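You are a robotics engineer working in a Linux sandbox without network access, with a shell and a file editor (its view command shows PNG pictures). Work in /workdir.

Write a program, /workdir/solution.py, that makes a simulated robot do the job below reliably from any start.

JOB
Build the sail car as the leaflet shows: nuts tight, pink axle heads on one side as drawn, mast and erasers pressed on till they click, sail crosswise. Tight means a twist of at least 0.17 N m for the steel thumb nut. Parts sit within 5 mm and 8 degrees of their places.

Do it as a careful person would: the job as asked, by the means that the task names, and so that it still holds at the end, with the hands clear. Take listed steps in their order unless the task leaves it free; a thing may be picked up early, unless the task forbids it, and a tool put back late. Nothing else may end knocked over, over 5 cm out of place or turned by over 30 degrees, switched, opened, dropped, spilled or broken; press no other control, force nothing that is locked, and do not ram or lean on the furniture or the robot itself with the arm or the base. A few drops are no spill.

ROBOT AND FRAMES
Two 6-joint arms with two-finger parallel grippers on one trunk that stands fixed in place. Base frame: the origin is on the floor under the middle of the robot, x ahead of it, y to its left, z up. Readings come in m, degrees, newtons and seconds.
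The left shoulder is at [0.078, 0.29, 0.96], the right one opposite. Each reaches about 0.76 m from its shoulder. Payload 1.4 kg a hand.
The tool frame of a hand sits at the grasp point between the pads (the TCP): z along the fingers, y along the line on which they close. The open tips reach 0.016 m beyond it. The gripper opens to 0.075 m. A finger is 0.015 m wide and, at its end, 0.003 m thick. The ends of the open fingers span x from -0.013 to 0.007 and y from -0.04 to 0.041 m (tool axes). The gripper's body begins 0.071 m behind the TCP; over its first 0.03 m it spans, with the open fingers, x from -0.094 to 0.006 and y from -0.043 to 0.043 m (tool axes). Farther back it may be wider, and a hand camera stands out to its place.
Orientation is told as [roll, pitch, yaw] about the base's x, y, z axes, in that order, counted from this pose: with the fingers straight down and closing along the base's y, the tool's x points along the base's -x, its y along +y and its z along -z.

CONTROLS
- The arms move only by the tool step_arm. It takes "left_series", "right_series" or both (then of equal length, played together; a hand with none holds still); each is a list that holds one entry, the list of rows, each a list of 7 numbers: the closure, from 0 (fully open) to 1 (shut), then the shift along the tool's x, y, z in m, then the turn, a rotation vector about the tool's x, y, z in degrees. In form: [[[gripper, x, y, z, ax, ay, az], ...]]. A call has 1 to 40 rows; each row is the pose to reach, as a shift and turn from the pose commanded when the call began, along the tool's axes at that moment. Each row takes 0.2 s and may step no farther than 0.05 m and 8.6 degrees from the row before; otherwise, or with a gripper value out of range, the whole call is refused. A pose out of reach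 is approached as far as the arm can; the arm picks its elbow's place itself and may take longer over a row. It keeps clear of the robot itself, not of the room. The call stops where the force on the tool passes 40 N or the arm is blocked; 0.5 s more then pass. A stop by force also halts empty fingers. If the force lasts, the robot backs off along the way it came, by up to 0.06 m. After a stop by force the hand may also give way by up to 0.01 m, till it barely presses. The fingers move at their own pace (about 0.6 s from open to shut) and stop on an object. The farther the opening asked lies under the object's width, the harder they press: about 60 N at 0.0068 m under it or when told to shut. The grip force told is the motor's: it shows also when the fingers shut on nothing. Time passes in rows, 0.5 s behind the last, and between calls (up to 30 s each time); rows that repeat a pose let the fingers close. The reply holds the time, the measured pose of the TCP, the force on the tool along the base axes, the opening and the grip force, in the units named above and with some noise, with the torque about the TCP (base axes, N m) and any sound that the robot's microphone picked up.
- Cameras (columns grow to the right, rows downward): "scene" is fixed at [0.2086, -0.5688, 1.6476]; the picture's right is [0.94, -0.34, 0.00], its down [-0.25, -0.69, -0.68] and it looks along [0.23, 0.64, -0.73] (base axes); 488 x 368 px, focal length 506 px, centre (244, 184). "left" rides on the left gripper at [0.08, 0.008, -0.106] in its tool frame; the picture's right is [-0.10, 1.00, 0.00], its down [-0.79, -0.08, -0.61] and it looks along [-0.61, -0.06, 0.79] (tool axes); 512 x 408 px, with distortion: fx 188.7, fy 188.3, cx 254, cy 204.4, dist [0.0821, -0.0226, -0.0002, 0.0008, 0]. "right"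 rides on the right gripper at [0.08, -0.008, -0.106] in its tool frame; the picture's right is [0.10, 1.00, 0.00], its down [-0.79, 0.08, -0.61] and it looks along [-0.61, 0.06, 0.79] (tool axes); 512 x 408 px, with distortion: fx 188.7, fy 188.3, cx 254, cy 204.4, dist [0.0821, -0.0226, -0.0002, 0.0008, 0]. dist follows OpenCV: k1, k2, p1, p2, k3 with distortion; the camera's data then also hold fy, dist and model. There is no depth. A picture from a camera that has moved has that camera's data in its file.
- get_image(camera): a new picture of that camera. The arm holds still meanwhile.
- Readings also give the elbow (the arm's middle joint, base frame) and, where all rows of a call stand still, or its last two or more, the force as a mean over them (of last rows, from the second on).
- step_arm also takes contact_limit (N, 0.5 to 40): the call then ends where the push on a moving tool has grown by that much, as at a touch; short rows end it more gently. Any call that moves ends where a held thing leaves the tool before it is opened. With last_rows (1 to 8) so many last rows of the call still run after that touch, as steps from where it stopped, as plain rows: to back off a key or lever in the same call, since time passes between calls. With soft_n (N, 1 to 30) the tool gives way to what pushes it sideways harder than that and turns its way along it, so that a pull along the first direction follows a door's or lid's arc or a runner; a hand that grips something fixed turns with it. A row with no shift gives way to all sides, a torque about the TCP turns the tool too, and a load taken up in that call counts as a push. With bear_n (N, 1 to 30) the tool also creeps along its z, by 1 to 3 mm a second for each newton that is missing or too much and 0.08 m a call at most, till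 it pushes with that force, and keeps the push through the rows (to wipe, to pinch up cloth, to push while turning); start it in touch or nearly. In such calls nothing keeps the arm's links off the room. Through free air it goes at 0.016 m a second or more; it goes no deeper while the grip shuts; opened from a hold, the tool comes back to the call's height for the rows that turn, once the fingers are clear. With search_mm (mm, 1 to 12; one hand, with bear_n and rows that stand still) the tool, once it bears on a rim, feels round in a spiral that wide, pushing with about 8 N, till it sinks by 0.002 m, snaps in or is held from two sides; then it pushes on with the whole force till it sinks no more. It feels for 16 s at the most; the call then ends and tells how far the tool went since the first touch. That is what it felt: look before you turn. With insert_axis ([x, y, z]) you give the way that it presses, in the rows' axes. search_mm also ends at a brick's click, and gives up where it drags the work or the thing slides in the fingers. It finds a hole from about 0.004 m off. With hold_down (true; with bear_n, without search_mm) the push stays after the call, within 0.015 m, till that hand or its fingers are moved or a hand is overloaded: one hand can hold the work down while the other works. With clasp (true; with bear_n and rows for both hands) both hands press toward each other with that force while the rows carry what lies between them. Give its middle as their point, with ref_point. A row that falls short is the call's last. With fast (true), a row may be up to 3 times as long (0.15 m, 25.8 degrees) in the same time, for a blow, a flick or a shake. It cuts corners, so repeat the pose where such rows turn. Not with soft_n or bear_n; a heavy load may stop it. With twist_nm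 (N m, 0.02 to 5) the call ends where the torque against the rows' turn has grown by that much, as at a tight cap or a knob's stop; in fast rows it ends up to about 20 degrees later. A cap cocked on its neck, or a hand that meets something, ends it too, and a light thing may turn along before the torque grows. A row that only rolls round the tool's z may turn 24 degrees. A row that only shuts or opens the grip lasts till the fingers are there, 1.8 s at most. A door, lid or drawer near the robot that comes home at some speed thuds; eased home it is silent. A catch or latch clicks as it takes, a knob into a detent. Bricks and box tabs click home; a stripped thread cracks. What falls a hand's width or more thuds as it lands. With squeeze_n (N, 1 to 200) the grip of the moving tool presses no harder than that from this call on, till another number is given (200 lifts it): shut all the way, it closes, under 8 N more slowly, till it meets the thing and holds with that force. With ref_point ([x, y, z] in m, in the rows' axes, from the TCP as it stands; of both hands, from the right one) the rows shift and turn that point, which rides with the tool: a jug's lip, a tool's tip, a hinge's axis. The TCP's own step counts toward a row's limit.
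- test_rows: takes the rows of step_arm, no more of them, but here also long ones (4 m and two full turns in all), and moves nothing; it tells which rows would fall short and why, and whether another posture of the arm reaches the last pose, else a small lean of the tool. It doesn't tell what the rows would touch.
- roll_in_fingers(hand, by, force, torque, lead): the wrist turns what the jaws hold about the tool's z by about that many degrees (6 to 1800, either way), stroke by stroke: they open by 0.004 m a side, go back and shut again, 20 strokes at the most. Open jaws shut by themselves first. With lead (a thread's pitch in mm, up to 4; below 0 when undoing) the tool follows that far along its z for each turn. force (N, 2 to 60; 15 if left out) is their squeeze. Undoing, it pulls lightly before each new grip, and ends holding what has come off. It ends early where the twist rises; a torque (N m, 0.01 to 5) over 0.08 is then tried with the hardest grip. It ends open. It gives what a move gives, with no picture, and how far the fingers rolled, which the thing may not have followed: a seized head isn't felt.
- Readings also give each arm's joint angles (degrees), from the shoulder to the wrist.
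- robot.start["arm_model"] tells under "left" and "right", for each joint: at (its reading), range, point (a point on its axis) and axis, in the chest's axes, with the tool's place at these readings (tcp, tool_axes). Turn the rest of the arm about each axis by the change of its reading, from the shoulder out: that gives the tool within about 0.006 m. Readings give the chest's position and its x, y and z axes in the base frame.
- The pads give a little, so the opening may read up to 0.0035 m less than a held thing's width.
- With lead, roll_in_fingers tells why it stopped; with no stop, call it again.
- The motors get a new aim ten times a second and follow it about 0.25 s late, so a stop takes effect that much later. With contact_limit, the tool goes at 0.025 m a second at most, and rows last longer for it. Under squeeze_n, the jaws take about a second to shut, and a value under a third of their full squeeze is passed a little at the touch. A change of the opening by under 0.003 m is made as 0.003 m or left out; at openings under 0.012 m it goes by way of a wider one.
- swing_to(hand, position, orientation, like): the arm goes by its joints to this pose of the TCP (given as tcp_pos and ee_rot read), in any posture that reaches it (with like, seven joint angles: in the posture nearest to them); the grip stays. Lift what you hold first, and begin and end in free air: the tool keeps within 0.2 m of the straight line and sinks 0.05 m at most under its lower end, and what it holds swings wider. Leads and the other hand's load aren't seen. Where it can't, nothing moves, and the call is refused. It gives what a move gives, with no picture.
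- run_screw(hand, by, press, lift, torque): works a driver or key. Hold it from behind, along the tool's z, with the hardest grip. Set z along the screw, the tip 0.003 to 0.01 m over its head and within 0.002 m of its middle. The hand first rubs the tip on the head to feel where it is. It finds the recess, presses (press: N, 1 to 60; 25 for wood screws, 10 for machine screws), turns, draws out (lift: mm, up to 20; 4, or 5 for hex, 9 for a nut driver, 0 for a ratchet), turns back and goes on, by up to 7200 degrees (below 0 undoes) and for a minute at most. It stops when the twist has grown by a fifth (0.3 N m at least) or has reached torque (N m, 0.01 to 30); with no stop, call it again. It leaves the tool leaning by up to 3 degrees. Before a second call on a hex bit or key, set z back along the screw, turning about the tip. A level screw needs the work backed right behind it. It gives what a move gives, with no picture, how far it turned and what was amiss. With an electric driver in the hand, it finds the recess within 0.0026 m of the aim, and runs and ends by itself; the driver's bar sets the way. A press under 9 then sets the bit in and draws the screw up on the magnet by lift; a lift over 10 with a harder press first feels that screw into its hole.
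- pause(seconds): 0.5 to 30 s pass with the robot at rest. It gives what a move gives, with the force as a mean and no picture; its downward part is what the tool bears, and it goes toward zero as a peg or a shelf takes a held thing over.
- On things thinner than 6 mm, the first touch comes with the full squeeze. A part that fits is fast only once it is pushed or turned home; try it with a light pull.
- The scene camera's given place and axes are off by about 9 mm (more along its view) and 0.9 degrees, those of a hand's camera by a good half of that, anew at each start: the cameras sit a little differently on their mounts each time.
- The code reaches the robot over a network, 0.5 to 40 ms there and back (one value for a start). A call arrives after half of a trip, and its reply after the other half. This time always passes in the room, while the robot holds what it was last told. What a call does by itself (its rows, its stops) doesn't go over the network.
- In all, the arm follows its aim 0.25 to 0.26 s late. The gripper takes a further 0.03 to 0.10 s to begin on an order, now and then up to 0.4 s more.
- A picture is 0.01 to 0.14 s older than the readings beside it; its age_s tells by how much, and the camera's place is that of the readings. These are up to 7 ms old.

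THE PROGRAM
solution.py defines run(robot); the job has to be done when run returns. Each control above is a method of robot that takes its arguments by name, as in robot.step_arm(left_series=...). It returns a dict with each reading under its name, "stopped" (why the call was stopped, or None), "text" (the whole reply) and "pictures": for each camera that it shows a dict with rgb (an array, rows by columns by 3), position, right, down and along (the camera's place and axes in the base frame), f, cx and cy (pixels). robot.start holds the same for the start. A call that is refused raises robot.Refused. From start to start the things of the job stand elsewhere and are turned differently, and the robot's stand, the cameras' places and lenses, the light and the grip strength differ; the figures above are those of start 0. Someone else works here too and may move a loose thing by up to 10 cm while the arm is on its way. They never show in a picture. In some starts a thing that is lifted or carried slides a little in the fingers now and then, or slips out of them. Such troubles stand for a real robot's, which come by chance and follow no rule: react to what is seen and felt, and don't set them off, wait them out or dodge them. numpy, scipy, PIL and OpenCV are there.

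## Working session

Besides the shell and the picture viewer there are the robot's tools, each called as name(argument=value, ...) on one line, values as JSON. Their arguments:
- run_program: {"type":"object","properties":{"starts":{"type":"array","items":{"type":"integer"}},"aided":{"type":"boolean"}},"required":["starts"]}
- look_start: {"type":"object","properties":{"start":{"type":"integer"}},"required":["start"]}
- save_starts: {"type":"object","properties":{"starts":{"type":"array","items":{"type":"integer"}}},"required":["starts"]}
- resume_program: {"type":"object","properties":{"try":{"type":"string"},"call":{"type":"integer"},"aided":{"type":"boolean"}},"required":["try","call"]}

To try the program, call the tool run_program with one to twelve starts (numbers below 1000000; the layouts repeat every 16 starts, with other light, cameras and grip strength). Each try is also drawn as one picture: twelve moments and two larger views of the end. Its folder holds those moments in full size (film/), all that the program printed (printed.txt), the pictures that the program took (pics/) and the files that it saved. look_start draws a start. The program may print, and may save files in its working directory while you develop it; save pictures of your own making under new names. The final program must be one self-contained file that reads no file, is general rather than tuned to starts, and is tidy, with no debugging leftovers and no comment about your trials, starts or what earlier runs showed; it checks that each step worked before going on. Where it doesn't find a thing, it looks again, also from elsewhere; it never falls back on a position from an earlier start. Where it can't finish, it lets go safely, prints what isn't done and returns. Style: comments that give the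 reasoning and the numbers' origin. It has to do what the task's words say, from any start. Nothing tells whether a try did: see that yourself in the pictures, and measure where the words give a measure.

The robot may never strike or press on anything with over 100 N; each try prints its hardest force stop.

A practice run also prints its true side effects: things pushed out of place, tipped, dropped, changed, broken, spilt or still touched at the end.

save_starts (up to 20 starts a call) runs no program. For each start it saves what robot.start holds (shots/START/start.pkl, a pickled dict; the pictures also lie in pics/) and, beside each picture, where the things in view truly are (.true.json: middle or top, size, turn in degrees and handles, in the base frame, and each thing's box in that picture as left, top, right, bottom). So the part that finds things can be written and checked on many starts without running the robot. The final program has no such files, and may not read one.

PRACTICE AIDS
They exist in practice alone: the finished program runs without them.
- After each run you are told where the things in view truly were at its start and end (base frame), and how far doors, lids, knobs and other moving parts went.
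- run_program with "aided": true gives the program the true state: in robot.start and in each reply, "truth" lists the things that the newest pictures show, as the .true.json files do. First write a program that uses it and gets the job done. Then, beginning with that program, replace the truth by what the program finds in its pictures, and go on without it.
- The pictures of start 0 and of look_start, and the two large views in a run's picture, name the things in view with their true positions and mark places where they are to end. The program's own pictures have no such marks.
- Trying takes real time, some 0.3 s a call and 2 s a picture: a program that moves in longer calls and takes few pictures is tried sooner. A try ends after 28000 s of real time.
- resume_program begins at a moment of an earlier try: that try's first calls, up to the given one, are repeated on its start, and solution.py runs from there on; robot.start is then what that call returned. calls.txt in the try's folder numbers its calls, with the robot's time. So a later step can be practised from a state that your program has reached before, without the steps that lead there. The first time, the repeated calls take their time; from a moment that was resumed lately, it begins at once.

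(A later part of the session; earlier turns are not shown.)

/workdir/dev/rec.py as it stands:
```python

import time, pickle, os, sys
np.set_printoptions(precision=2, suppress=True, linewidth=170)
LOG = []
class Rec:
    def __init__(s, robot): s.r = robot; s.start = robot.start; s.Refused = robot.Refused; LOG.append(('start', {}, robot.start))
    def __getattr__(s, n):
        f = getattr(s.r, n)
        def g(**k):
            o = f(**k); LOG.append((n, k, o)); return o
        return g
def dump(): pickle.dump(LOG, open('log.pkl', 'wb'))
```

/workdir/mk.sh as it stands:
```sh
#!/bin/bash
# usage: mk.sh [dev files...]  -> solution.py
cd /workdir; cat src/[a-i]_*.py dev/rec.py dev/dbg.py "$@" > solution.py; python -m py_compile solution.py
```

```bash
cd /workdir; cat dev/full.py; cat dev/resume.txt 2>/dev/null; ./mk.sh dev/full.py; cp solution.py bench/sol022.py; ls runs | tail -3; df -h /workdir | tail -1
```

```text
# The whole job with checkpoints; JOBS may limit a start to the steps whose names hold one of the words.
def run(robot):
    robot = Rec(robot)
    try:
        if JOBS.get(my_start()) == 'probe': return probe(robot)
        c, extra = restore(Building, robot)
        words, attempt, steps = JOBS.get(my_start()), c.attempt, c.steps
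        c.steps = lambda: [(name, done or bool(i and words and not any(w in name for w in words)), step) for i, (name, done, step) in enumerate(steps())]
        def go(name, step, troubled, n):
            i = [s[0] for s in steps()].index(name)
            dbg('=== STEP', i, name, 'go', n)
            bad = attempt(name, step, troubled, n)
            tr(c, ['scene'], *[n for k, v in NAMES.items() if k in name for n in v])
            if not bad: checkpoint(c, '%d' % i, step=i)
            return bad
        c.attempt = go
        c.build()
        dbg('END')
    except Exception as e:
        dbg(traceback.format_exc()[-900:]); print('CRASHED', repr(e))
    finally:
        dump()
NAMES = {'deck': ['deck'], 'nut': ['nut'], 'room': ['orange'], 'wheel': ['wheel'], 'axle': ['axle', 'wheel'], 'hub': ['hub', 'axle'], 'the mast': ['mast', 'chassis'], 'sail': ['card']}
def _pt(self, o, arm, *a, **k): tr(self, [arm.name], arm.load.name.split()[0][:4], *['wheel'] * (arm.load.name == 'axle'), *['axle'] * ('hub' in arm.load.name), near=lambda p: abs(p[1]) < 170)
_wrap(Fitting, 'press', _pt); _wrap(Fitting, 'feed', _pt)
def probe(robot):
    """Where does the robot refuse to go near its body? Rows in toward the chest, with random tool orientations."""
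    c, out, rng = Building(robot), [], np.random.default_rng(0)
    for arm in c.arms: c.anchor(arm)
    for n in range(700):
        arm = c.arms[n % 2]
        while True:
            R = spin(2, rng.uniform(-120, 120)) @ spin(0, rng.normal() * 25) @ spin(1, -rng.uniform(-30, 80)) @ spin(2, rng.uniform(-110, 110)) @ DOWN
            y, z = arm.side * rng.uniform(-150, 400), rng.uniform(-215, -120)
            T = np.array([pose((x, y, z), R) for x in np.arange(450, 200, -10.0)])
            q, spare = solve_joints(T, arm.side)
            ok = (spare > 5) & (q > LOWEST - 5).all(1) & (q < HIGHEST + 5).all(1)
            if ok[:10].all(): break
        k = len(ok) if ok.all() else ok.argmin()
        aims = list(np.linspace(arm.aim, q[0], 9)[1:-1]) + list(q[:k])
        try: text = robot.test_rows(**{arm.name + '_series': [arm.rows(aims)]})['text']
        except robot.Refused as e: text = 'REFUSED ' + str(e)
        out.append((arm.side, np.array(aims), text))
    pickle.dump(out, open('probe.pkl', 'wb'))
CAR = ['deck', 'room', 'wheel', 'axle', 'hub']
TOP = ['deck', 'nut', 'mast', 'sail']
JOBS = {}
runs/015_start24/cp_in.pkl
021_start61
021_start62
021_start63
/dev/vda        252G  5.7G   76G   7% /
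```

run_program(starts=[64,65,66,67,68,69,70,72,73,75,77,78], aided=true)

```text
start 64: the program ran to its end; ended at 892 s after 650 calls; force stops 0; side effects: none; picture: runs/022_start64/film.png
truly, at the start (base frame, m): yellow axle pencil middle [0.378, 0.335, 0.768], turned -13.0 degrees; blue car wheel middle [0.498, 0.285, 0.776], turned 0.0 degrees; blue car wheel middle [0.473, -0.095, 0.776], turned 0.0 degrees; yellow axle pencil middle [0.618, 0.335, 0.768], turned -13.0 degrees; blue car wheel middle [0.498, 0.365, 0.776], turned 0.0 degrees; blue car wheel middle [0.473, -0.175, 0.776], turned 0.0 degrees; green car deck middle [0.383, -0.16, 0.763], turned 0.0 degrees; striped card sail middle [0.618, -0.18, 0.788], turned -90.0 degrees; white hub eraser middle [0.548, -0.095, 0.759], turned 90.0 degrees; white hub eraser middle [0.548, -0.175, 0.759], turned 90.0 degrees; steel thumb nut middle [0.357, 0.118, 0.758], turned -87.0 degrees; steel thumb nut middle [0.339, 0.057, 0.752], turned 176.0 degrees; purple mast pencil middle [0.618, -0.075, 0.832], turned -90.0 degrees; orange mast eraser middle [0.483, 0.02, 0.759], turned 169.0 degrees; car chassis middle [0.515, 0.095, 0.784], turned -90.0 degrees; sail car kit board middle [0.498, 0.095, 0.759], turned -90.0 degrees
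truly, at the end (base frame, m): yellow axle pencil middle [0.441, 0.093, 0.777], turned 1.0 degrees; blue car wheel middle [0.557, 0.143, 0.776], turned -1.0 degrees; blue car wheel middle [0.557, 0.048, 0.777], turned -176.0 degrees; yellow axle pencil middle [0.557, 0.114, 0.777], turned 180.0 degrees; blue car wheel middle [0.44, 0.142, 0.776], turned 1.0 degrees; blue car wheel middle [0.441, 0.047, 0.776], turned 10.0 degrees; green car deck middle [0.499, 0.095, 0.787], turned 91.0 degrees; striped card sail middle [0.618, -0.18, 0.788], turned -90.0 degrees; white hub eraser middle [0.548, -0.095, 0.759], turned 90.0 degrees; white hub eraser middle [0.548, -0.175, 0.759], turned 90.0 degrees; steel thumb nut middle [0.471, 0.095, 0.798], turned -172.0 degrees; steel thumb nut middle [0.527, 0.095, 0.798], turned -151.0 degrees; purple mast pencil middle [0.618, -0.075, 0.832], turned -90.0 degrees; orange mast eraser middle [0.373, 0.012, 0.759], turned 120.0 degrees; car chassis middle [0.516, 0.095, 0.784], turned -90.0 degrees; sail car kit board middle [0.498, 0.095, 0.759], turned -90.0 degrees
At the front axle: something holds the right hand up.
At the front axle: something holds the right hand up.
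At the front axle: something holds the right hand up.
At the front axle: the axle sticks on its way.
At the front axle: the axle sticks on its way.
At the front axle: the axle sticks on its way.
Not done: the front axle, the rear hub eraser, the front hub eraser, the mast, the sail, the sail crosswise, the mast eraser.

start 65: the program ran to its end; ended at 882 s after 592 calls; force stops 0; side effects: none; picture: runs/022_start65/film.png
truly, at the start (base frame, m): yellow axle pencil middle [0.378, 0.285, 0.768], turned -13.0 degrees; blue car wheel middle [0.498, 0.235, 0.776], turned 0.0 degrees; blue car wheel middle [0.473, -0.145, 0.776], turned 0.0 degrees; yellow axle pencil middle [0.618, 0.285, 0.768], turned -13.0 degrees; blue car wheel middle [0.498, 0.315, 0.776], turned 0.0 degrees; blue car wheel middle [0.473, -0.225, 0.776], turned 0.0 degrees; green car deck middle [0.383, -0.21, 0.763], turned 0.0 degrees; striped card sail middle [0.618, -0.23, 0.788], turned -90.0 degrees; white hub eraser middle [0.548, -0.145, 0.759], turned 90.0 degrees; white hub eraser middle [0.548, -0.225, 0.759], turned 90.0 degrees; steel thumb nut middle [0.373, 0.15, 0.758], turned 90.0 degrees; steel thumb nut middle [0.375, 0.105, 0.758], turned -63.0 degrees; purple mast pencil middle [0.618, -0.125, 0.832], turned -90.0 degrees; orange mast eraser middle [0.538, 0.119, 0.759], turned -24.0 degrees; car chassis middle [0.515, 0.045, 0.784], turned -90.0 degrees; sail car kit board middle [0.498, 0.045, 0.759], turned -90.0 degrees
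truly, at the end (base frame, m): blue car wheel middle [0.556, 0.091, 0.776], turned 0.0 degrees; blue car wheel middle [0.556, -0.003, 0.776], turned 0.0 degrees; blue car wheel middle [0.441, 0.091, 0.776], turned 0.0 degrees; blue car wheel middle [0.441, -0.003, 0.776], turned 0.0 degrees; green car deck middle [0.499, 0.046, 0.787], turned -90.0 degrees; striped card sail middle [0.601, 0.045, 0.866], turned -101.0 degrees; white hub eraser middle [0.556, -0.035, 0.777], turned 0.0 degrees; white hub eraser middle [0.441, -0.034, 0.777], turned 0.0 degrees; steel thumb nut middle [0.526, 0.045, 0.798], turned 58.0 degrees; steel thumb nut middle [0.47, 0.045, 0.798], turned 178.0 degrees; purple mast pencil middle [0.601, 0.045, 0.849], turned -140.0 degrees; orange mast eraser middle [0.601, 0.045, 0.923], turned 108.0 degrees; car chassis middle [0.516, 0.045, 0.784], turned -90.0 degrees; sail car kit board middle [0.498, 0.045, 0.759], turned -90.0 degrees
At the sail: the sail has not stayed in its place.
At the sail crosswise: no hand can turn the sail.
At the sail crosswise: no hand can turn the sail.
At the sail crosswise: no hand can turn the sail.
At the sail crosswise: no hand can turn the sail.
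At the sail crosswise: no hand can turn the sail.
Not done: the sail crosswise.

start 66: the program ran to its end; ended at 817 s after 576 calls; force stops 0; side effects: none; picture: runs/022_start66/film.png
truly, at the start (base frame, m): yellow axle pencil middle [0.378, 0.335, 0.768], turned -13.0 degrees; blue car wheel middle [0.498, 0.285, 0.776], turned 0.0 degrees; blue car wheel middle [0.473, -0.095, 0.776], turned 0.0 degrees; yellow axle pencil middle [0.618, 0.335, 0.768], turned -13.0 degrees; blue car wheel middle [0.498, 0.365, 0.776], turned 0.0 degrees; blue car wheel middle [0.473, -0.175, 0.776], turned 0.0 degrees; green car deck middle [0.383, -0.16, 0.763], turned 0.0 degrees; striped card sail middle [0.618, -0.18, 0.788], turned -90.0 degrees; white hub eraser middle [0.548, -0.095, 0.759], turned 90.0 degrees; white hub eraser middle [0.548, -0.175, 0.759], turned 90.0 degrees; steel thumb nut middle [0.36, 0.063, 0.758], turned 178.0 degrees; steel thumb nut middle [0.338, 0.016, 0.75], turned -29.0 degrees; purple mast pencil middle [0.618, -0.075, 0.832], turned -90.0 degrees; orange mast eraser middle [0.551, 0.016, 0.759], turned 65.0 degrees
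truly, at the end (base frame, m): blue car wheel middle [0.556, 0.141, 0.776], turned 0.0 degrees; blue car wheel middle [0.556, 0.048, 0.776], turned 0.0 degrees; blue car wheel middle [0.441, 0.141, 0.776], turned 179.0 degrees; blue car wheel middle [0.439, 0.047, 0.776], turned -1.0 degrees; green car deck middle [0.498, 0.096, 0.787], turned 90.0 degrees; striped card sail middle [0.601, 0.095, 0.866], turned -94.0 degrees; white hub eraser middle [0.555, 0.015, 0.777], turned 0.0 degrees; white hub eraser middle [0.439, 0.017, 0.777], turned -1.0 degrees; steel thumb nut middle [0.47, 0.095, 0.798], turned 81.0 degrees; steel thumb nut middle [0.526, 0.095, 0.798], turned 58.0 degrees; purple mast pencil middle [0.601, 0.095, 0.849], turned -130.0 degrees; orange mast eraser middle [0.601, 0.095, 0.923], turned -160.0 degrees; car chassis middle [0.516, 0.095, 0.784], turned -90.0 degrees; sail car kit board middle [0.498, 0.095, 0.759], turned -90.0 degrees
At the front axle: something holds the right hand up.
At the sail crosswise: no hand can turn the sail.
At the sail crosswise: no hand can turn the sail.
At the sail crosswise: no hand can turn the sail.
At the sail crosswise: no hand can turn the sail.
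At the sail crosswise: no hand can turn the sail.
At the sail crosswise: no hand can turn the sail.
Not done: the sail crosswise.

start 67: the program ran to its end; ended at 65 s after 45 calls; force stops 0; side effects: car deck is still touched; picture: runs/022_start67/film.png
truly, at the start (base frame, m): yellow axle pencil middle [0.378, 0.335, 0.768], turned -12.0 degrees; blue car wheel middle [0.498, 0.285, 0.776], turned 0.0 degrees; blue car wheel middle [0.473, -0.095, 0.776], turned 0.0 degrees; yellow axle pencil middle [0.618, 0.335, 0.768], turned -12.0 degrees; blue car wheel middle [0.498, 0.365, 0.776], turned 0.0 degrees; blue car wheel middle [0.473, -0.175, 0.776], turned 0.0 degrees; green car deck middle [0.383, -0.16, 0.763], turned 0.0 degrees; striped card sail middle [0.618, -0.18, 0.788], turned -90.0 degrees; white hub eraser middle [0.548, -0.095, 0.759], turned 90.0 degrees; white hub eraser middle [0.548, -0.175, 0.759], turned 90.0 degrees; steel thumb nut middle [0.369, 0.095, 0.758], turned -169.0 degrees; steel thumb nut middle [0.377, 0.154, 0.758], turned 43.0 degrees; purple mast pencil middle [0.618, -0.075, 0.832], turned -90.0 degrees; orange mast eraser middle [0.548, -0.017, 0.759], turned -29.0 degrees
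truly, at the end (base frame, m): yellow axle pencil middle [0.378, 0.335, 0.768], turned -13.0 degrees; blue car wheel middle [0.498, 0.285, 0.776], turned 0.0 degrees; blue car wheel middle [0.473, -0.095, 0.776], turned 0.0 degrees; yellow axle pencil middle [0.618, 0.335, 0.768], turned -13.0 degrees; blue car wheel middle [0.498, 0.365, 0.776], turned 0.0 degrees; blue car wheel middle [0.473, -0.175, 0.776], turned 0.0 degrees; green car deck middle [0.496, 0.094, 0.812], turned 90.0 degrees; striped card sail middle [0.618, -0.18, 0.788], turned -90.0 degrees; white hub eraser middle [0.548, -0.095, 0.759], turned 90.0 degrees; white hub eraser middle [0.548, -0.175, 0.759], turned 90.0 degrees; steel thumb nut middle [0.369, 0.095, 0.758], turned -169.0 degrees; steel thumb nut middle [0.377, 0.154, 0.758], turned 43.0 degrees; purple mast pencil middle [0.618, -0.075, 0.832], turned -90.0 degrees; orange mast eraser middle [0.548, -0.017, 0.759], turned -29.0 degrees; car chassis middle [0.515, 0.095, 0.784], turned -90.0 degrees; sail car kit board middle [0.498, 0.095, 0.759], turned -90.0 degrees
At the deck: no place to put the deck down.
At the deck: no place to put the deck down.
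At the deck: no place to put the deck down.
At the deck: no place to put the deck down.
At the deck: no place to put the deck down.
At the deck: no place to put the deck down.
While clearing away: no place to put the deck down.
While clearing away: no place to put the deck down.
While clearing away: no place to put the deck down.
Not done: the deck, the rear nut, the front nut, making room, the left front wheel, the left rear wheel, the right front wheel, the right rear wheel, the rear axle, the front axle, the rear hub eraser, the front hub eraser, the mast, the sail, the sail crosswise, the mast eraser.

start 68: the program ran to its end; ended at 767 s after 520 calls; force stops 0; side effects: none; picture: runs/022_start68/film.png
truly, at the start (base frame, m): yellow axle pencil middle [0.378, 0.235, 0.768], turned -12.0 degrees; blue car wheel middle [0.498, 0.185, 0.776], turned 0.0 degrees; blue car wheel middle [0.473, -0.195, 0.776], turned 0.0 degrees; yellow axle pencil middle [0.618, 0.235, 0.768], turned -12.0 degrees; blue car wheel middle [0.498, 0.265, 0.776], turned 0.0 degrees; blue car wheel middle [0.473, -0.275, 0.776], turned 0.0 degrees; green car deck middle [0.383, -0.26, 0.763], turned 0.0 degrees; striped card sail middle [0.618, -0.28, 0.788], turned -90.0 degrees; white hub eraser middle [0.548, -0.195, 0.759], turned 90.0 degrees; white hub eraser middle [0.548, -0.275, 0.759], turned 90.0 degrees; steel thumb nut middle [0.378, 0.034, 0.758], turned 76.0 degrees; steel thumb nut middle [0.373, -0.12, 0.758], turned 90.0 degrees; purple mast pencil middle [0.618, -0.175, 0.832], turned -90.0 degrees; orange mast eraser middle [0.419, -0.083, 0.759], turned 159.0 degrees; car chassis middle [0.516, -0.005, 0.784], turned -90.0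 degrees; sail car kit board middle [0.498, -0.005, 0.759], turned -90.0 degrees
truly, at the end (base frame, m): yellow axle pencil middle [0.44, -0.011, 0.777], turned -1.0 degrees; blue car wheel middle [0.557, 0.041, 0.776], turned 0.0 degrees; blue car wheel middle [0.556, -0.052, 0.776], turned -1.0 degrees; yellow axle pencil middle [0.556, -0.012, 0.777], turned 28.0 degrees; blue car wheel middle [0.441, 0.042, 0.777], turned 180.0 degrees; blue car wheel middle [0.439, -0.052, 0.776], turned -1.0 degrees; green car deck middle [0.497, -0.004, 0.787], turned -90.0 degrees; striped card sail middle [0.618, -0.28, 0.788], turned -90.0 degrees; white hub eraser middle [0.555, -0.085, 0.777], turned -1.0 degrees; white hub eraser middle [0.438, -0.084, 0.777], turned -1.0 degrees; steel thumb nut middle [0.47, -0.005, 0.798], turned 48.0 degrees; steel thumb nut middle [0.526, -0.005, 0.798], turned 59.0 degrees; purple mast pencil middle [0.601, -0.006, 0.849], turned -51.0 degrees; orange mast eraser middle [0.388, -0.095, 0.759], turned 120.0 degrees; car chassis middle [0.516, -0.005, 0.784], turned -90.0 degrees; sail car kit board middle [0.498, -0.005, 0.759], turned -90.0 degrees
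At the sail: no way to take the sail to its place.
At the sail: no way to take the sail to its place.
At the sail: no way to take the sail to its place.
At the sail: no way to take the sail to its place.
At the sail: no way to take the sail to its place.
At the sail: no way to take the sail to its place.
Not done: the sail, the sail crosswise, the mast eraser.

start 69: the program ran to its end; ended at 896 s after 603 calls; force stops 0; side effects: none; picture: runs/022_start69/film.png
truly, at the start (base frame, m): yellow axle pencil middle [0.328, 0.285, 0.768], turned -13.0 degrees; blue car wheel middle [0.448, 0.235, 0.776], turned 0.0 degrees; blue car wheel middle [0.423, -0.145, 0.776], turned 0.0 degrees; yellow axle pencil middle [0.568, 0.285, 0.768], turned -13.0 degrees; blue car wheel middle [0.448, 0.315, 0.776], turned 0.0 degrees; blue car wheel middle [0.423, -0.225, 0.776], turned 0.0 degrees; green car deck middle [0.333, -0.21, 0.763], turned 0.0 degrees; striped card sail middle [0.568, -0.23, 0.788], turned -90.0 degrees; white hub eraser middle [0.498, -0.145, 0.759], turned 90.0 degrees; white hub eraser middle [0.498, -0.225, 0.759], turned 90.0 degrees; steel thumb nut middle [0.289, 0.142, 0.751], turned -139.0 degrees; steel thumb nut middle [0.303, -0.071, 0.758], turned -99.0 degrees; purple mast pencil middle [0.568, -0.125, 0.832], turned -90.0 degrees; orange mast eraser middle [0.361, -0.028, 0.759], turned 3.0 degrees; car chassis middle [0.465, 0.045, 0.784], turned -90.0 degrees; sail car kit board middle [0.448, 0.045, 0.759], turned -90.0 degrees
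truly, at the end (base frame, m): yellow axle pencil middle [0.39, 0.039, 0.777], turned -1.0 degrees; blue car wheel middle [0.507, 0.091, 0.776], turned 0.0 degrees; blue car wheel middle [0.506, -0.003, 0.776], turned 0.0 degrees; yellow axle pencil middle [0.506, 0.039, 0.777], turned 0.0 degrees; blue car wheel middle [0.39, 0.092, 0.776], turned -1.0 degrees; blue car wheel middle [0.389, -0.003, 0.776], turned -1.0 degrees; green car deck middle [0.448, 0.044, 0.787], turned -90.0 degrees; striped card sail middle [0.551, 0.044, 0.866], turned -92.0 degrees; white hub eraser middle [0.506, -0.034, 0.777], turned 0.0 degrees; white hub eraser middle [0.389, -0.034, 0.777], turned 0.0 degrees; steel thumb nut middle [0.476, 0.045, 0.798], turned 48.0 degrees; steel thumb nut middle [0.42, 0.045, 0.798], turned -111.0 degrees; purple mast pencil middle [0.551, 0.044, 0.849], turned -101.0 degrees; orange mast eraser middle [0.551, 0.044, 0.923], turned 170.0 degrees; car chassis middle [0.466, 0.045, 0.784], turned -90.0 degrees; sail car kit board middle [0.448, 0.045, 0.759], turned -90.0 degrees
At the front nut: the nut does not find its way in.
The sail car is built.

start 70: the program ran to its end; ended at 847 s after 577 calls; force stops 0; side effects: none; picture: runs/022_start70/film.png
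truly, at the start (base frame, m): yellow axle pencil middle [0.328, 0.335, 0.768], turned -13.0 degrees; blue car wheel middle [0.448, 0.285, 0.776], turned 0.0 degrees; blue car wheel middle [0.423, -0.095, 0.776], turned 0.0 degrees; yellow axle pencil middle [0.568, 0.335, 0.768], turned -13.0 degrees; blue car wheel middle [0.448, 0.365, 0.776], turned 0.0 degrees; blue car wheel middle [0.423, -0.175, 0.776], turned 0.0 degrees; green car deck middle [0.333, -0.16, 0.763], turned 0.0 degrees; striped card sail middle [0.568, -0.18, 0.788], turned -90.0 degrees; white hub eraser middle [0.498, -0.095, 0.759], turned 90.0 degrees; white hub eraser middle [0.498, -0.175, 0.759], turned 90.0 degrees; steel thumb nut middle [0.317, 0.128, 0.758], turned 128.0 degrees; steel thumb nut middle [0.289, 0.064, 0.749], turned 180.0 degrees; purple mast pencil middle [0.568, -0.075, 0.832], turned -90.0 degrees; orange mast eraser middle [0.523, 0.215, 0.759], turned 20.0 degrees; car chassis middle [0.465, 0.095, 0.784], turned -90.0 degrees; sail car kit board middle [0.448, 0.095, 0.759], turned -90.0 degrees
truly, at the end (base frame, m): blue car wheel middle [0.507, 0.141, 0.776], turned 0.0 degrees; blue car wheel middle [0.506, 0.047, 0.776], turned -1.0 degrees; blue car wheel middle [0.39, 0.142, 0.776], turned 180.0 degrees; blue car wheel middle [0.39, 0.047, 0.776], turned 0.0 degrees; green car deck middle [0.449, 0.095, 0.787], turned 89.0 degrees; striped card sail middle [0.552, 0.094, 0.866], turned -94.0 degrees; white hub eraser middle [0.506, 0.015, 0.777], turned 0.0 degrees; white hub eraser middle [0.39, 0.017, 0.777], turned 0.0 degrees; steel thumb nut middle [0.42, 0.095, 0.798], turned 102.0 degrees; steel thumb nut middle [0.476, 0.095, 0.798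], turned 11.0 degrees; purple mast pencil middle [0.551, 0.094, 0.849], turned -40.0 degrees; orange mast eraser middle [0.551, 0.094, 0.923], turned -161.0 degrees; car chassis middle [0.466, 0.095, 0.784], turned -91.0 degrees; sail car kit board middle [0.448, 0.095, 0.759], turned -90.0 degrees
The sail car is built.

start 72: the program ran to its end; ended at 770 s after 530 calls; force stops 0; side effects: none; picture: runs/022_start72/film.png
truly, at the start (base frame, m): yellow axle pencil middle [0.328, 0.235, 0.768], turned -12.0 degrees; blue car wheel middle [0.448, 0.185, 0.776], turned 0.0 degrees; blue car wheel middle [0.423, -0.195, 0.776], turned 0.0 degrees; yellow axle pencil middle [0.568, 0.235, 0.768], turned -12.0 degrees; blue car wheel middle [0.448, 0.265, 0.776], turned 0.0 degrees; blue car wheel middle [0.423, -0.275, 0.776], turned 0.0 degrees; green car deck middle [0.333, -0.26, 0.763], turned 0.0 degrees; striped card sail middle [0.568, -0.28, 0.788], turned -90.0 degrees; white hub eraser middle [0.498, -0.195, 0.759], turned 90.0 degrees; white hub eraser middle [0.498, -0.275, 0.759], turned 90.0 degrees; steel thumb nut middle [0.303, 0.077, 0.758], turned 132.0 degrees; steel thumb nut middle [0.323, -0.12, 0.758], turned 90.0 degrees; purple mast pencil middle [0.568, -0.175, 0.832], turned -90.0 degrees; orange mast eraser middle [0.546, 0.074, 0.759], turned 158.0 degrees; car chassis middle [0.466, -0.005, 0.784], turned -90.0 degrees; sail car kit board middle [0.448, -0.005, 0.759], turned -90.0 degrees
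truly, at the end (base frame, m): yellow axle pencil middle [0.389, -0.012, 0.777], turned 0.0 degrees; blue car wheel middle [0.506, 0.042, 0.776], turned -1.0 degrees; blue car wheel middle [0.505, -0.051, 0.776], turned -1.0 degrees; yellow axle pencil middle [0.505, -0.012, 0.777], turned 62.0 degrees; blue car wheel middle [0.389, 0.041, 0.776], turned 0.0 degrees; blue car wheel middle [0.389, -0.053, 0.776], turned -180.0 degrees; green car deck middle [0.447, -0.005, 0.787], turned -90.0 degrees; striped card sail middle [0.55, -0.005, 0.866], turned -91.0 degrees; white hub eraser middle [0.504, -0.085, 0.777], turned -1.0 degrees; white hub eraser middle [0.389, -0.084, 0.777], turned 1.0 degrees; steel thumb nut middle [0.42, -0.005, 0.798], turned 41.0 degrees; steel thumb nut middle [0.476, -0.005, 0.798], turned 84.0 degrees; purple mast pencil middle [0.551, -0.005, 0.849], turned -72.0 degrees; orange mast eraser middle [0.551, -0.005, 0.923], turned 159.0 degrees; car chassis middle [0.465, -0.005, 0.784], turned -90.0 degrees; sail car kit board middle [0.448, -0.005, 0.759], turned -90.0 degrees
The sail car is built.

start 73: the program ran to its end; ended at 928 s after 650 calls; force stops 0; side effects: none; picture: runs/022_start73/film.png
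truly, at the start (base frame, m): yellow axle pencil middle [0.378, 0.285, 0.768], turned -12.0 degrees; blue car wheel middle [0.498, 0.235, 0.776], turned 0.0 degrees; blue car wheel middle [0.473, -0.145, 0.776], turned 0.0 degrees; yellow axle pencil middle [0.618, 0.285, 0.768], turned -12.0 degrees; blue car wheel middle [0.498, 0.315, 0.776], turned 0.0 degrees; blue car wheel middle [0.473, -0.225, 0.776], turned 0.0 degrees; green car deck middle [0.383, -0.21, 0.763], turned 0.0 degrees; striped card sail middle [0.618, -0.23, 0.788], turned -90.0 degrees; white hub eraser middle [0.548, -0.145, 0.759], turned 90.0 degrees; white hub eraser middle [0.548, -0.225, 0.759], turned 90.0 degrees; steel thumb nut middle [0.361, 0.129, 0.758], turned -85.0 degrees; steel thumb nut middle [0.373, 0.01, 0.758], turned 128.0 degrees; purple mast pencil middle [0.618, -0.125, 0.832], turned -90.0 degrees; orange mast eraser middle [0.643, -0.022, 0.759], turned 156.0 degrees
truly, at the end (base frame, m): blue car wheel middle [0.556, 0.092, 0.776], turned 0.0 degrees; blue car wheel middle [0.556, -0.002, 0.776], turned 0.0 degrees; blue car wheel middle [0.439, 0.091, 0.776], turned 0.0 degrees; blue car wheel middle [0.439, -0.003, 0.776], turned 0.0 degrees; green car deck middle [0.498, 0.045, 0.787], turned -91.0 degrees; striped card sail middle [0.6, 0.046, 0.866], turned -93.0 degrees; white hub eraser middle [0.556, -0.034, 0.777], turned 0.0 degrees; white hub eraser middle [0.44, -0.035, 0.777], turned -180.0 degrees; steel thumb nut middle [0.526, 0.046, 0.798], turned -115.0 degrees; steel thumb nut middle [0.47, 0.045, 0.798], turned 12.0 degrees; purple mast pencil middle [0.601, 0.046, 0.849], turned -92.0 degrees; orange mast eraser middle [0.601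, 0.046, 0.923], turned 102.0 degrees; car chassis middle [0.515, 0.046, 0.784], turned -90.0 degrees; sail car kit board middle [0.498, 0.045, 0.759], turned -90.0 degrees
At the mast: the mast does not find its way in.
The sail car is built.

start 75: the program ran to its end; ended at 753 s after 527 calls; force stops 0; side effects: none; picture: runs/022_start75/film.png
truly, at the start (base frame, m): yellow axle pencil middle [0.378, 0.235, 0.768], turned -12.0 degrees; blue car wheel middle [0.498, 0.185, 0.776], turned 0.0 degrees; blue car wheel middle [0.473, -0.195, 0.776], turned 0.0 degrees; yellow axle pencil middle [0.618, 0.235, 0.768], turned -12.0 degrees; blue car wheel middle [0.498, 0.265, 0.776], turned 0.0 degrees; blue car wheel middle [0.473, -0.275, 0.776], turned 0.0 degrees; green car deck middle [0.383, -0.26, 0.763], turned 0.0 degrees; striped card sail middle [0.618, -0.28, 0.788], turned -90.0 degrees; white hub eraser middle [0.548, -0.195, 0.759], turned 90.0 degrees; white hub eraser middle [0.548, -0.275, 0.759], turned 90.0 degrees; steel thumb nut middle [0.362, 0.02, 0.758], turned -104.0 degrees; steel thumb nut middle [0.373, -0.12, 0.758], turned 90.0 degrees; purple mast pencil middle [0.618, -0.175, 0.832], turned -90.0 degrees; orange mast eraser middle [0.521, -0.07, 0.759], turned -7.0 degrees; car chassis middle [0.516, -0.005, 0.784], turned -90.0 degrees; sail car kit board middle [0.498, -0.005, 0.759], turned -90.0 degrees
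truly, at the end (base frame, m): yellow axle pencil middle [0.44, -0.01, 0.777], turned -1.0 degrees; blue car wheel middle [0.557, 0.041, 0.776], turned 0.0 degrees; blue car wheel middle [0.555, -0.052, 0.776], turned -1.0 degrees; yellow axle pencil middle [0.556, -0.012, 0.777], turned 2.0 degrees; blue car wheel middle [0.441, 0.042, 0.776], turned -1.0 degrees; blue car wheel middle [0.439, -0.053, 0.776], turned 179.0 degrees; green car deck middle [0.498, -0.004, 0.787], turned -90.0 degrees; striped card sail middle [0.618, -0.28, 0.788], turned -90.0 degrees; white hub eraser middle [0.555, -0.085, 0.777], turned -1.0 degrees; white hub eraser middle [0.439, -0.083, 0.777], turned -1.0 degrees; steel thumb nut middle [0.47, -0.004, 0.798], turned -142.0 degrees; steel thumb nut middle [0.526, -0.005, 0.798], turned 97.0 degrees; purple mast pencil middle [0.601, -0.006, 0.849], turned -51.0 degrees; orange mast eraser middle [0.377, -0.094, 0.759], turned 0.0 degrees; car chassis middle [0.516, -0.005, 0.784], turned -91.0 degrees; sail car kit board middle [0.498, -0.005, 0.759], turned -90.0 degrees
At the sail: no way to take the sail to its place.
At the sail: no way to take the sail to its place.
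At the sail: no way to take the sail to its place.
At the sail: no way to take the sail to its place.
At the sail: no way to take the sail to its place.
At the sail: no way to take the sail to its place.
Not done: the sail, the sail crosswise, the mast eraser.

start 77: the program ran to its end; ended at 837 s after 553 calls; force stops 0; side effects: none; picture: runs/022_start77/film.png
truly, at the start (base frame, m): yellow axle pencil middle [0.328, 0.335, 0.768], turned -13.0 degrees; blue car wheel middle [0.448, 0.285, 0.776], turned 0.0 degrees; blue car wheel middle [0.423, -0.095, 0.776], turned 0.0 degrees; yellow axle pencil middle [0.568, 0.335, 0.768], turned -13.0 degrees; blue car wheel middle [0.448, 0.365, 0.776], turned 0.0 degrees; blue car wheel middle [0.423, -0.175, 0.776], turned 0.0 degrees; green car deck middle [0.333, -0.16, 0.763], turned 0.0 degrees; striped card sail middle [0.568, -0.18, 0.788], turned -90.0 degrees; white hub eraser middle [0.498, -0.095, 0.759], turned 90.0 degrees; white hub eraser middle [0.498, -0.175, 0.759], turned 90.0 degrees; steel thumb nut middle [0.301, 0.022, 0.758], turned -169.0 degrees; steel thumb nut middle [0.267, 0.119, 0.747], turned -119.0 degrees; purple mast pencil middle [0.568, -0.075, 0.832], turned -90.0 degrees; orange mast eraser middle [0.611, 0.068, 0.754], turned 14.0 degrees; car chassis middle [0.465, 0.095, 0.784], turned -90.0 degrees; sail car kit board middle [0.448, 0.095, 0.759], turned -90.0 degrees
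truly, at the end (base frame, m): yellow axle pencil middle [0.39, 0.091, 0.777], turned 0.0 degrees; blue car wheel middle [0.506, 0.142, 0.776], turned 0.0 degrees; blue car wheel middle [0.506, 0.047, 0.776], turned 0.0 degrees; yellow axle pencil middle [0.506, 0.089, 0.777], turned 0.0 degrees; blue car wheel middle [0.391, 0.143, 0.776], turned 0.0 degrees; blue car wheel middle [0.39, 0.048, 0.776], turned 0.0 degrees; green car deck middle [0.448, 0.096, 0.787], turned 90.0 degrees; striped card sail middle [0.551, 0.095, 0.866], turned -94.0 degrees; white hub eraser middle [0.507, 0.016, 0.777], turned 0.0 degrees; white hub eraser middle [0.39, 0.018, 0.777], turned 180.0 degrees; steel thumb nut middle [0.42, 0.095, 0.798], turned -172.0 degrees; steel thumb nut middle [0.476, 0.095, 0.798], turned 25.0 degrees; purple mast pencil middle [0.551, 0.096, 0.849], turned -39.0 degrees; orange mast eraser middle [0.551, 0.096, 0.923], turned 74.0 degrees; car chassis middle [0.466, 0.095, 0.784], turned -90.0 degrees; sail car kit board middle [0.448, 0.095, 0.759], turned -90.0 degrees
At making room: the mast eraser is not between the pads.
The sail car is built.

start 78: the program ran to its end; ended at 1024 s after 743 calls; force stops 0; side effects: none; picture: runs/022_start78/film.png
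truly, at the start (base frame, m): yellow axle pencil middle [0.328, 0.385, 0.768], turned -13.0 degrees; blue car wheel middle [0.448, 0.335, 0.776], turned 0.0 degrees; blue car wheel middle [0.423, -0.045, 0.776], turned 0.0 degrees; yellow axle pencil middle [0.568, 0.385, 0.768], turned -13.0 degrees; blue car wheel middle [0.448, 0.415, 0.776], turned 0.0 degrees; blue car wheel middle [0.423, -0.125, 0.776], turned 0.0 degrees; green car deck middle [0.333, -0.11, 0.763], turned 0.0 degrees; striped card sail middle [0.568, -0.13, 0.788], turned -90.0 degrees; white hub eraser middle [0.498, -0.045, 0.759], turned 90.0 degrees; white hub eraser middle [0.498, -0.125, 0.759], turned 90.0 degrees; steel thumb nut middle [0.289, 0.176, 0.751], turned -90.0 degrees; steel thumb nut middle [0.325, 0.085, 0.758], turned 7.0 degrees; purple mast pencil middle [0.568, -0.025, 0.832], turned -90.0 degrees; orange mast eraser middle [0.333, 0.141, 0.759], turned 120.0 degrees; car chassis middle [0.465, 0.145, 0.784], turned -90.0 degrees; sail car kit board middle [0.448, 0.145, 0.759], turned -90.0 degrees
truly, at the end (base frame, m): yellow axle pencil middle [0.39, 0.14, 0.777], turned 0.0 degrees; blue car wheel middle [0.506, 0.191, 0.776], turned -24.0 degrees; blue car wheel middle [0.506, 0.099, 0.776], turned 0.0 degrees; yellow axle pencil middle [0.506, 0.138, 0.777], turned 0.0 degrees; blue car wheel middle [0.39, 0.192, 0.776], turned 0.0 degrees; blue car wheel middle [0.39, 0.097, 0.776], turned 0.0 degrees; green car deck middle [0.447, 0.146, 0.787], turned 90.0 degrees; striped card sail middle [0.55, 0.145, 0.866], turned -90.0 degrees; white hub eraser middle [0.506, 0.065, 0.777], turned 0.0 degrees; white hub eraser middle [0.389, 0.067, 0.777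], turned 0.0 degrees; steel thumb nut middle [0.476, 0.145, 0.798], turned -121.0 degrees; steel thumb nut middle [0.42, 0.145, 0.798], turned 1.0 degrees; purple mast pencil middle [0.551, 0.145, 0.849], turned -81.0 degrees; orange mast eraser middle [0.551, 0.145, 0.923], turned 100.0 degrees; car chassis middle [0.465, 0.145, 0.784], turned -90.0 degrees; sail car kit board middle [0.448, 0.145, 0.759], turned -90.0 degrees
At the right rear wheel: the wheel does not go down into its frame.
At the right rear wheel: the wheel does not go down into its frame.
At the front axle: the axle sticks on its way.
The sail car is built.
```

```bash
cd /workdir; python dev/estat.py 022 | cut -c1-200; cat dev/dbg.py | head -120
```

```text
axle                     n 99 mean [-0.3 -0.7  0.3] sd [1.1 1.1 1.5] share 0.64(min 0.24) big: 64L87[2 3 1] 64L95[-2  2  2] 64L99[-3  2  2] 64L102[-5  3 10] 78L81[-5 -1  8] 78L84[-5 -1  8]
axle         held        n 52 mean [0.1 0.2 0.1] sd [0.7 0.9 0.8] share 0.70(min 0.44) big: 
axle         held  both  n 23 mean [-0.3  0.2  1. ] sd [0.4 0.7 0.5] share 0.88(min 0.65) big: 
chassis                  n 75 mean [ 0.2 -0.3  0. ] sd [0.5 0.4 0. ] share 0.71(min 0.19) big: 
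chassis            both  n  1 mean [0. 0. 0.] sd [0. 0. 0.] share 0.68(min 0.68) big: 
deck                     n 23 mean [-0.  -0.2  0.1] sd [0.4 0.5 0.3] share 0.82(min 0.66) big: 
deck         held        n 20 mean [0. 0. 0.] sd [0.2 0.  0.9] share 0.75(min 0.60) big: 
hub eraser               n 53 mean [ 0.1 -0.2  0.2] sd [0.4 0.6 0.6] share 0.79(min 0.46) big: 73L67[ 1 -2  3]
hub eraser   held        n 16 mean [ 0.1 -0.7 -0.1] sd [0.9 1.2 1.5] share 0.57(min 0.24) big: 70L76[-2 -2  4] 70L77[-1 -4  2]
mast                     n 35 mean [-0.1 -0.2  0.2] sd [0.5 0.4 0.4] share 0.82(min 0.64) big: 
mast         held        n 18 mean [ 0.1 -0.5 -0.2] sd [0.5 0.6 0.5] share 0.85(min 0.64) big: 
mast eraser              n 39 mean [-0.1 -0.1 -0.1] sd [0.7 0.5 0.5] share 0.80(min 0.37) big: 
mast eraser  held        n 13 mean [-0.5 -0.3  0. ] sd [0.9 0.7 0.6] share 0.61(min 0.45) big: 
nut                      n115 mean [ 0.1 -0.2  0.1] sd [0.7 0.7 0.4] share 0.79(min 0.45) big: 77L24[6 1 1] 78L18[ 4  1 -1]
nut          held        n 42 mean [-0.  -0.5 -0.1] sd [1.1 1.1 1.6] share 0.79(min 0.52) big: 69L24[-1 -1  4] 69L26[-1 -1  4] 72L14[ 2 -1 -3] 77L27[ 1  0 -4]
sail                     n 34 mean [ 0.1 -0.2  0.1] sd [0.5 0.6 0.7] share 0.83(min 0.14) big: 
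sail         held        n  2 mean [-1.5 -0.5  0.5] sd [0.5 0.5 0.5] share 0.81(min 0.76) big: 
wheel                    n122 mean [-0.3  0.   0.5] sd [1.2 0.4 0.8] share 0.65(min 0.36) big: 78L82[3 0 2]
wheel        held        n 60 mean [ 0.4  0.  -0.8] sd [1.  0.3 1.7] share 0.53(min 0.05) big: 65L48[-1 -1 -4] 70L41[ 3  0 -4] 75L36[ 0  0 -4] 78L44[ 0  0 -4] 78L50[ 2 -1  4] 78L52[1 0 4] 78L56[1 0 4]
wheel        held  both  n 22 mean [0.7 0.5 0.2] sd [0.7 0.5 0.8] share 0.70(min 0.49) big: 

def _overlay(view, things, wanted, z=2, hand=()):
    im = cv2.resize(view.rgb.astype(np.uint8), None, fx=z, fy=z, interpolation=cv2.INTER_CUBIC)
    e = edges_of(view, things, wanted, 3)
    for p in view.project(e.points):
        q = np.rint((p+0.5)*z-0.5).astype(int); im[q[1], q[0]] = (255, 0, 0)
    return im
_N = [0]
_F = open('dbg.txt', 'w', buffering=1)
def dbg(*a): print('#%d t%.0f c%.0f' % (calls(), next(l[2]['time_s'] for l in LOG[::-1] if 'time_s' in l[2]), time.process_time()), *a, file=_F)
def calls(): return len(LOG) - 1 + BASE[0]
BASE = [0]
def r1(v): return np.round(np.asarray(v, float), 1) + 0
def _note(self, fit, views, marks, doubts, seen):
    _N[0] += 1; s = 'L%d' % _N[0]
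    for arm, v in views.items():
        s += ' %s %.2f n%d x%s' % (arm.name[0], fit.share(marks, v), sum(len(e) for e in fit.sets if e.view is v), r1(fit.x[fit.block(v)]))
        if SAVE: cv2.imwrite('look%03d%s.jpg' % (_N[0], arm.name[0]), _overlay(v, fit.things, fit.wanted)[..., ::-1], [1, 90])
    for t in doubts: s += ' | %s %.2f/%.2f t%.2f n%d x%s p%s z%s%s' % (t.name, fit.share([t]), seen[t], self.tint(views.values(), fit.things, t), fit.weights([t]).sum(), r1(fit.x[fit.block(t)]), r1(t.p), np.round(t.axis, 2) + 0, _err(t))
    dbg(s)
SAVE = True
_TN = {'hub eraser': 'hub', 'mast eraser': 'orange', 'sail': 'card'}
def _err(t):
    """Aided runs only: how far the estimate is from the nearest true thing of that name in the last two pictures."""
    ts = [u for l in LOG[-2:] if l[0] == 'get_image' for u in l[2].get('truth', []) if _TN.get(t.name, t.name) in u['name']]
    if not ts: return ''
    ds = [t.centre - (np.array(u['centre']) - np.r_[CENTRE[my_start() % 16], .751]) * 1000 for u in ts]
    return ' E%s' % np.round(min(ds, key=np.linalg.norm)).astype(int)
Seeing.note = _note
def _wrap(cls, name, after):
    f = getattr(cls, name)
    def g(self, *a, **k):
        o = f(self, *a, **k); after(self, o, *a, **k); return o
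    setattr(cls, name, g)
_M = [0]
def _n2(self, part, score, level, share, merit, fresh): _M[0] = max(_M[0], merit)
Seeing.note2 = _n2
def _hunted(self, o, view, part):
    dbg('hunt', part.name, o, '%.2f' % _M[0], *((r1(part.centre), np.round(part.axis, 2), part.sure) if o else ())); _M[0] = 0
_wrap(Seeing, 'hunt', _hunted)
def _before(cls, name, before):
    f = getattr(cls, name)
    def g(self, *a, **k):
        before(self, *a, **k); return f(self, *a, **k)
    setattr(cls, name, g)
def _taking(self, o):
    dbg('TAKE', o.part.name, o.arm.name, 'cost %.1f' % o.cost, 'z src', np.round((o.part.T @ o.like @ o.grasp)[:3, 2], 2), 'dst', np.round((o.places[-1] @ o.grasp)[:3, 2], 2), 'at', r1(o.places[-1][:3, 3]), 'g', r1(o.grasp[:3, 3]), 'q', np.round(o.arm.flaws.joints(o.places[-1] @ o.grasp)))
_before(Handling, 'take', _taking)
def _called(self, o, control, **k):
    extra = [l for l in said(o) if 'joints allow' not in l and not l.startswith(('truth', 'stops so far'))]
    if extra: dbg('   said', extra)
_wrap(Moving, 'call', _called)
_wrap(Fitting, 'short_of', lambda self, o, arm, place, way: dbg('  short %s %.1f' % (arm.name[0], o), r1(arm.load.p - place[:3, 3]), r1(turn_of(arm.load.T @ inv(place))), 'lag', r1(arm.aim - arm.q), 'gap %.1f' % arm.gap))
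_wrap(Screwing, 'twist', lambda self, o, arm, nut: dbg('  twist %.2f' % o, 'lag', np.round(arm.aim - arm.q, 2), r1(apply(inv(arm.T), nut.p)), 'gap %.1f' % arm.gap))
_wrap(Screwing, 'sweep', lambda self, o, arm, opening, poses, **k: dbg('  sweep', opening, len(poses), r1(offset(poses[-1], arm.T)), 'gap %.1f' % arm.gap))
_wrap(Screwing, 'best_stroke', lambda self, o, nut: dbg('stroke', o[0].name, o[1], o[2][[0, -1]]))
_wrap(Fitting, 'press', lambda self, o, *a: dbg('pressed', a[0].load.fast))
def _ti(self, *a):
    Exception.__init__(self, *a); dbg('!!!', type(self).__name__, str(a[0])[:200], '<'.join(f.name for f in traceback.extract_stack()[-2:-8:-1]))
import traceback
Trouble.__init__ = _ti
_wrap(Moving, 'home_in', lambda self, o, arm, T, at, *a, **k: dbg('  home', r1(apply(arm.T, at) - apply(T, at)), r1(turn_of(arm.T @ inv(T)))))
_wrap(Moving, 'grip', lambda self, o, arm, *a, **k: dbg('  grip', arm.name, *a, 'gap %.1f' % arm.gap))

CENTRE={0:(.498,.095),2:(.498,.095),3:(.498,.095),12:(.498,.095),1:(.498,.045),7:(.498,.045),9:(.498,.045),10:(.498,.045),4:(.498,-.005),11:(.498,-.005),5:(.448,.045),6:(.448,.095),13:(.448,.095),15:(.448,.095),8:(.448,-.005),14:(.448,.145)}
import re
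def my_start():
    m = re.findall(r'start(\d+)', os.getcwd()); return int(m[-1]) if m else None
def tr(c, cameras, *names, near=None):
    """Aided runs only: logs the truth of the named things."""
    if not AIDED[0]: return
    seen = []
    for cam in cameras:
        for t in c.robot.get_image(camera=cam).get('truth', []):
            p = (np.array(t['centre']) - np.r_[CENTRE[my_start() % 16], .751]) * 1000
            s = '%s %s y%s t%s' % (t['name'].split()[-1], np.round(p).astype(int), t.get('yaw'), t.get('tilt'))
            if any(n in t['name'] for n in names) and s not in seen and (near is None or near(p)): seen.append(s)
    dbg('   TRUTH', ' | '.join(seen))
AIDED = [False]
_ARM = ('q', 'aim', 'droop', 'opening', 'mount', 'hold', 'width', 'engaged', 'cast')
_PART = ('T', 'known', 'sure', 'stored', 'doubt', 'fitted', 'fast')
def checkpoint(c, name, **extra):
    st = dict(call=calls(), chassis=c.chassis.T, parts=[{k: getattr(p, k) for k in _PART} for p in c.parts], extra=extra, lanes=c.room_made,
              arms=[dict({k: getattr(a, k, None) for k in _ARM}, flaws=dict(a.flaws.__dict__), load=c.parts.index(a.load) if a.load else None) for a in c.arms],
              start=START[0])
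    pickle.dump(st, open('cp_%s.pkl' % name, 'wb')); dbg('checkpoint', name)
START = [None]
def restore(cls, robot):
    """A fresh object, or, in a resumed try, the one of the checkpoint named in dev/resume.txt."""
    AIDED[0] = 'truth' in robot.start
    if robot.start['time_s'] < 0.5:
        START[0] = robot.start
        return cls(robot), None
    st = pickle.load(open('/workdir/' + [l for l in open('/workdir/dev/resume.txt').read().split() if 'start%d/' % my_start() in l][-1], 'rb'))
    now, robot.start = robot.start, st['start']; START[0] = st['start']; BASE[0] = st['call']
    c = cls(robot); c.chassis.T = st['chassis']; c.room_made = st.get('lanes', False)
    for p, d in zip(c.parts, st['parts']): p.__dict__.update(d)
    for a, d in zip(c.arms, st['arms']):
        a.flaws.__dict__.update(d.pop('flaws')); n = d.pop('load'); a.__dict__.update(d)
        a.load = None if n is None else c.parts[n]; q = a.q; a.take(now)
        if np.abs(q - a.q).max() > 0.3: print('resume: joints differ', a.q - q)
    return c, st['extra']
def said(reply=None):
    return [l for l in (reply or LOG[-1][2])['text'].splitlines() if not l.startswith(('left_', 'right_', 'chest', 'time_s'))]
```

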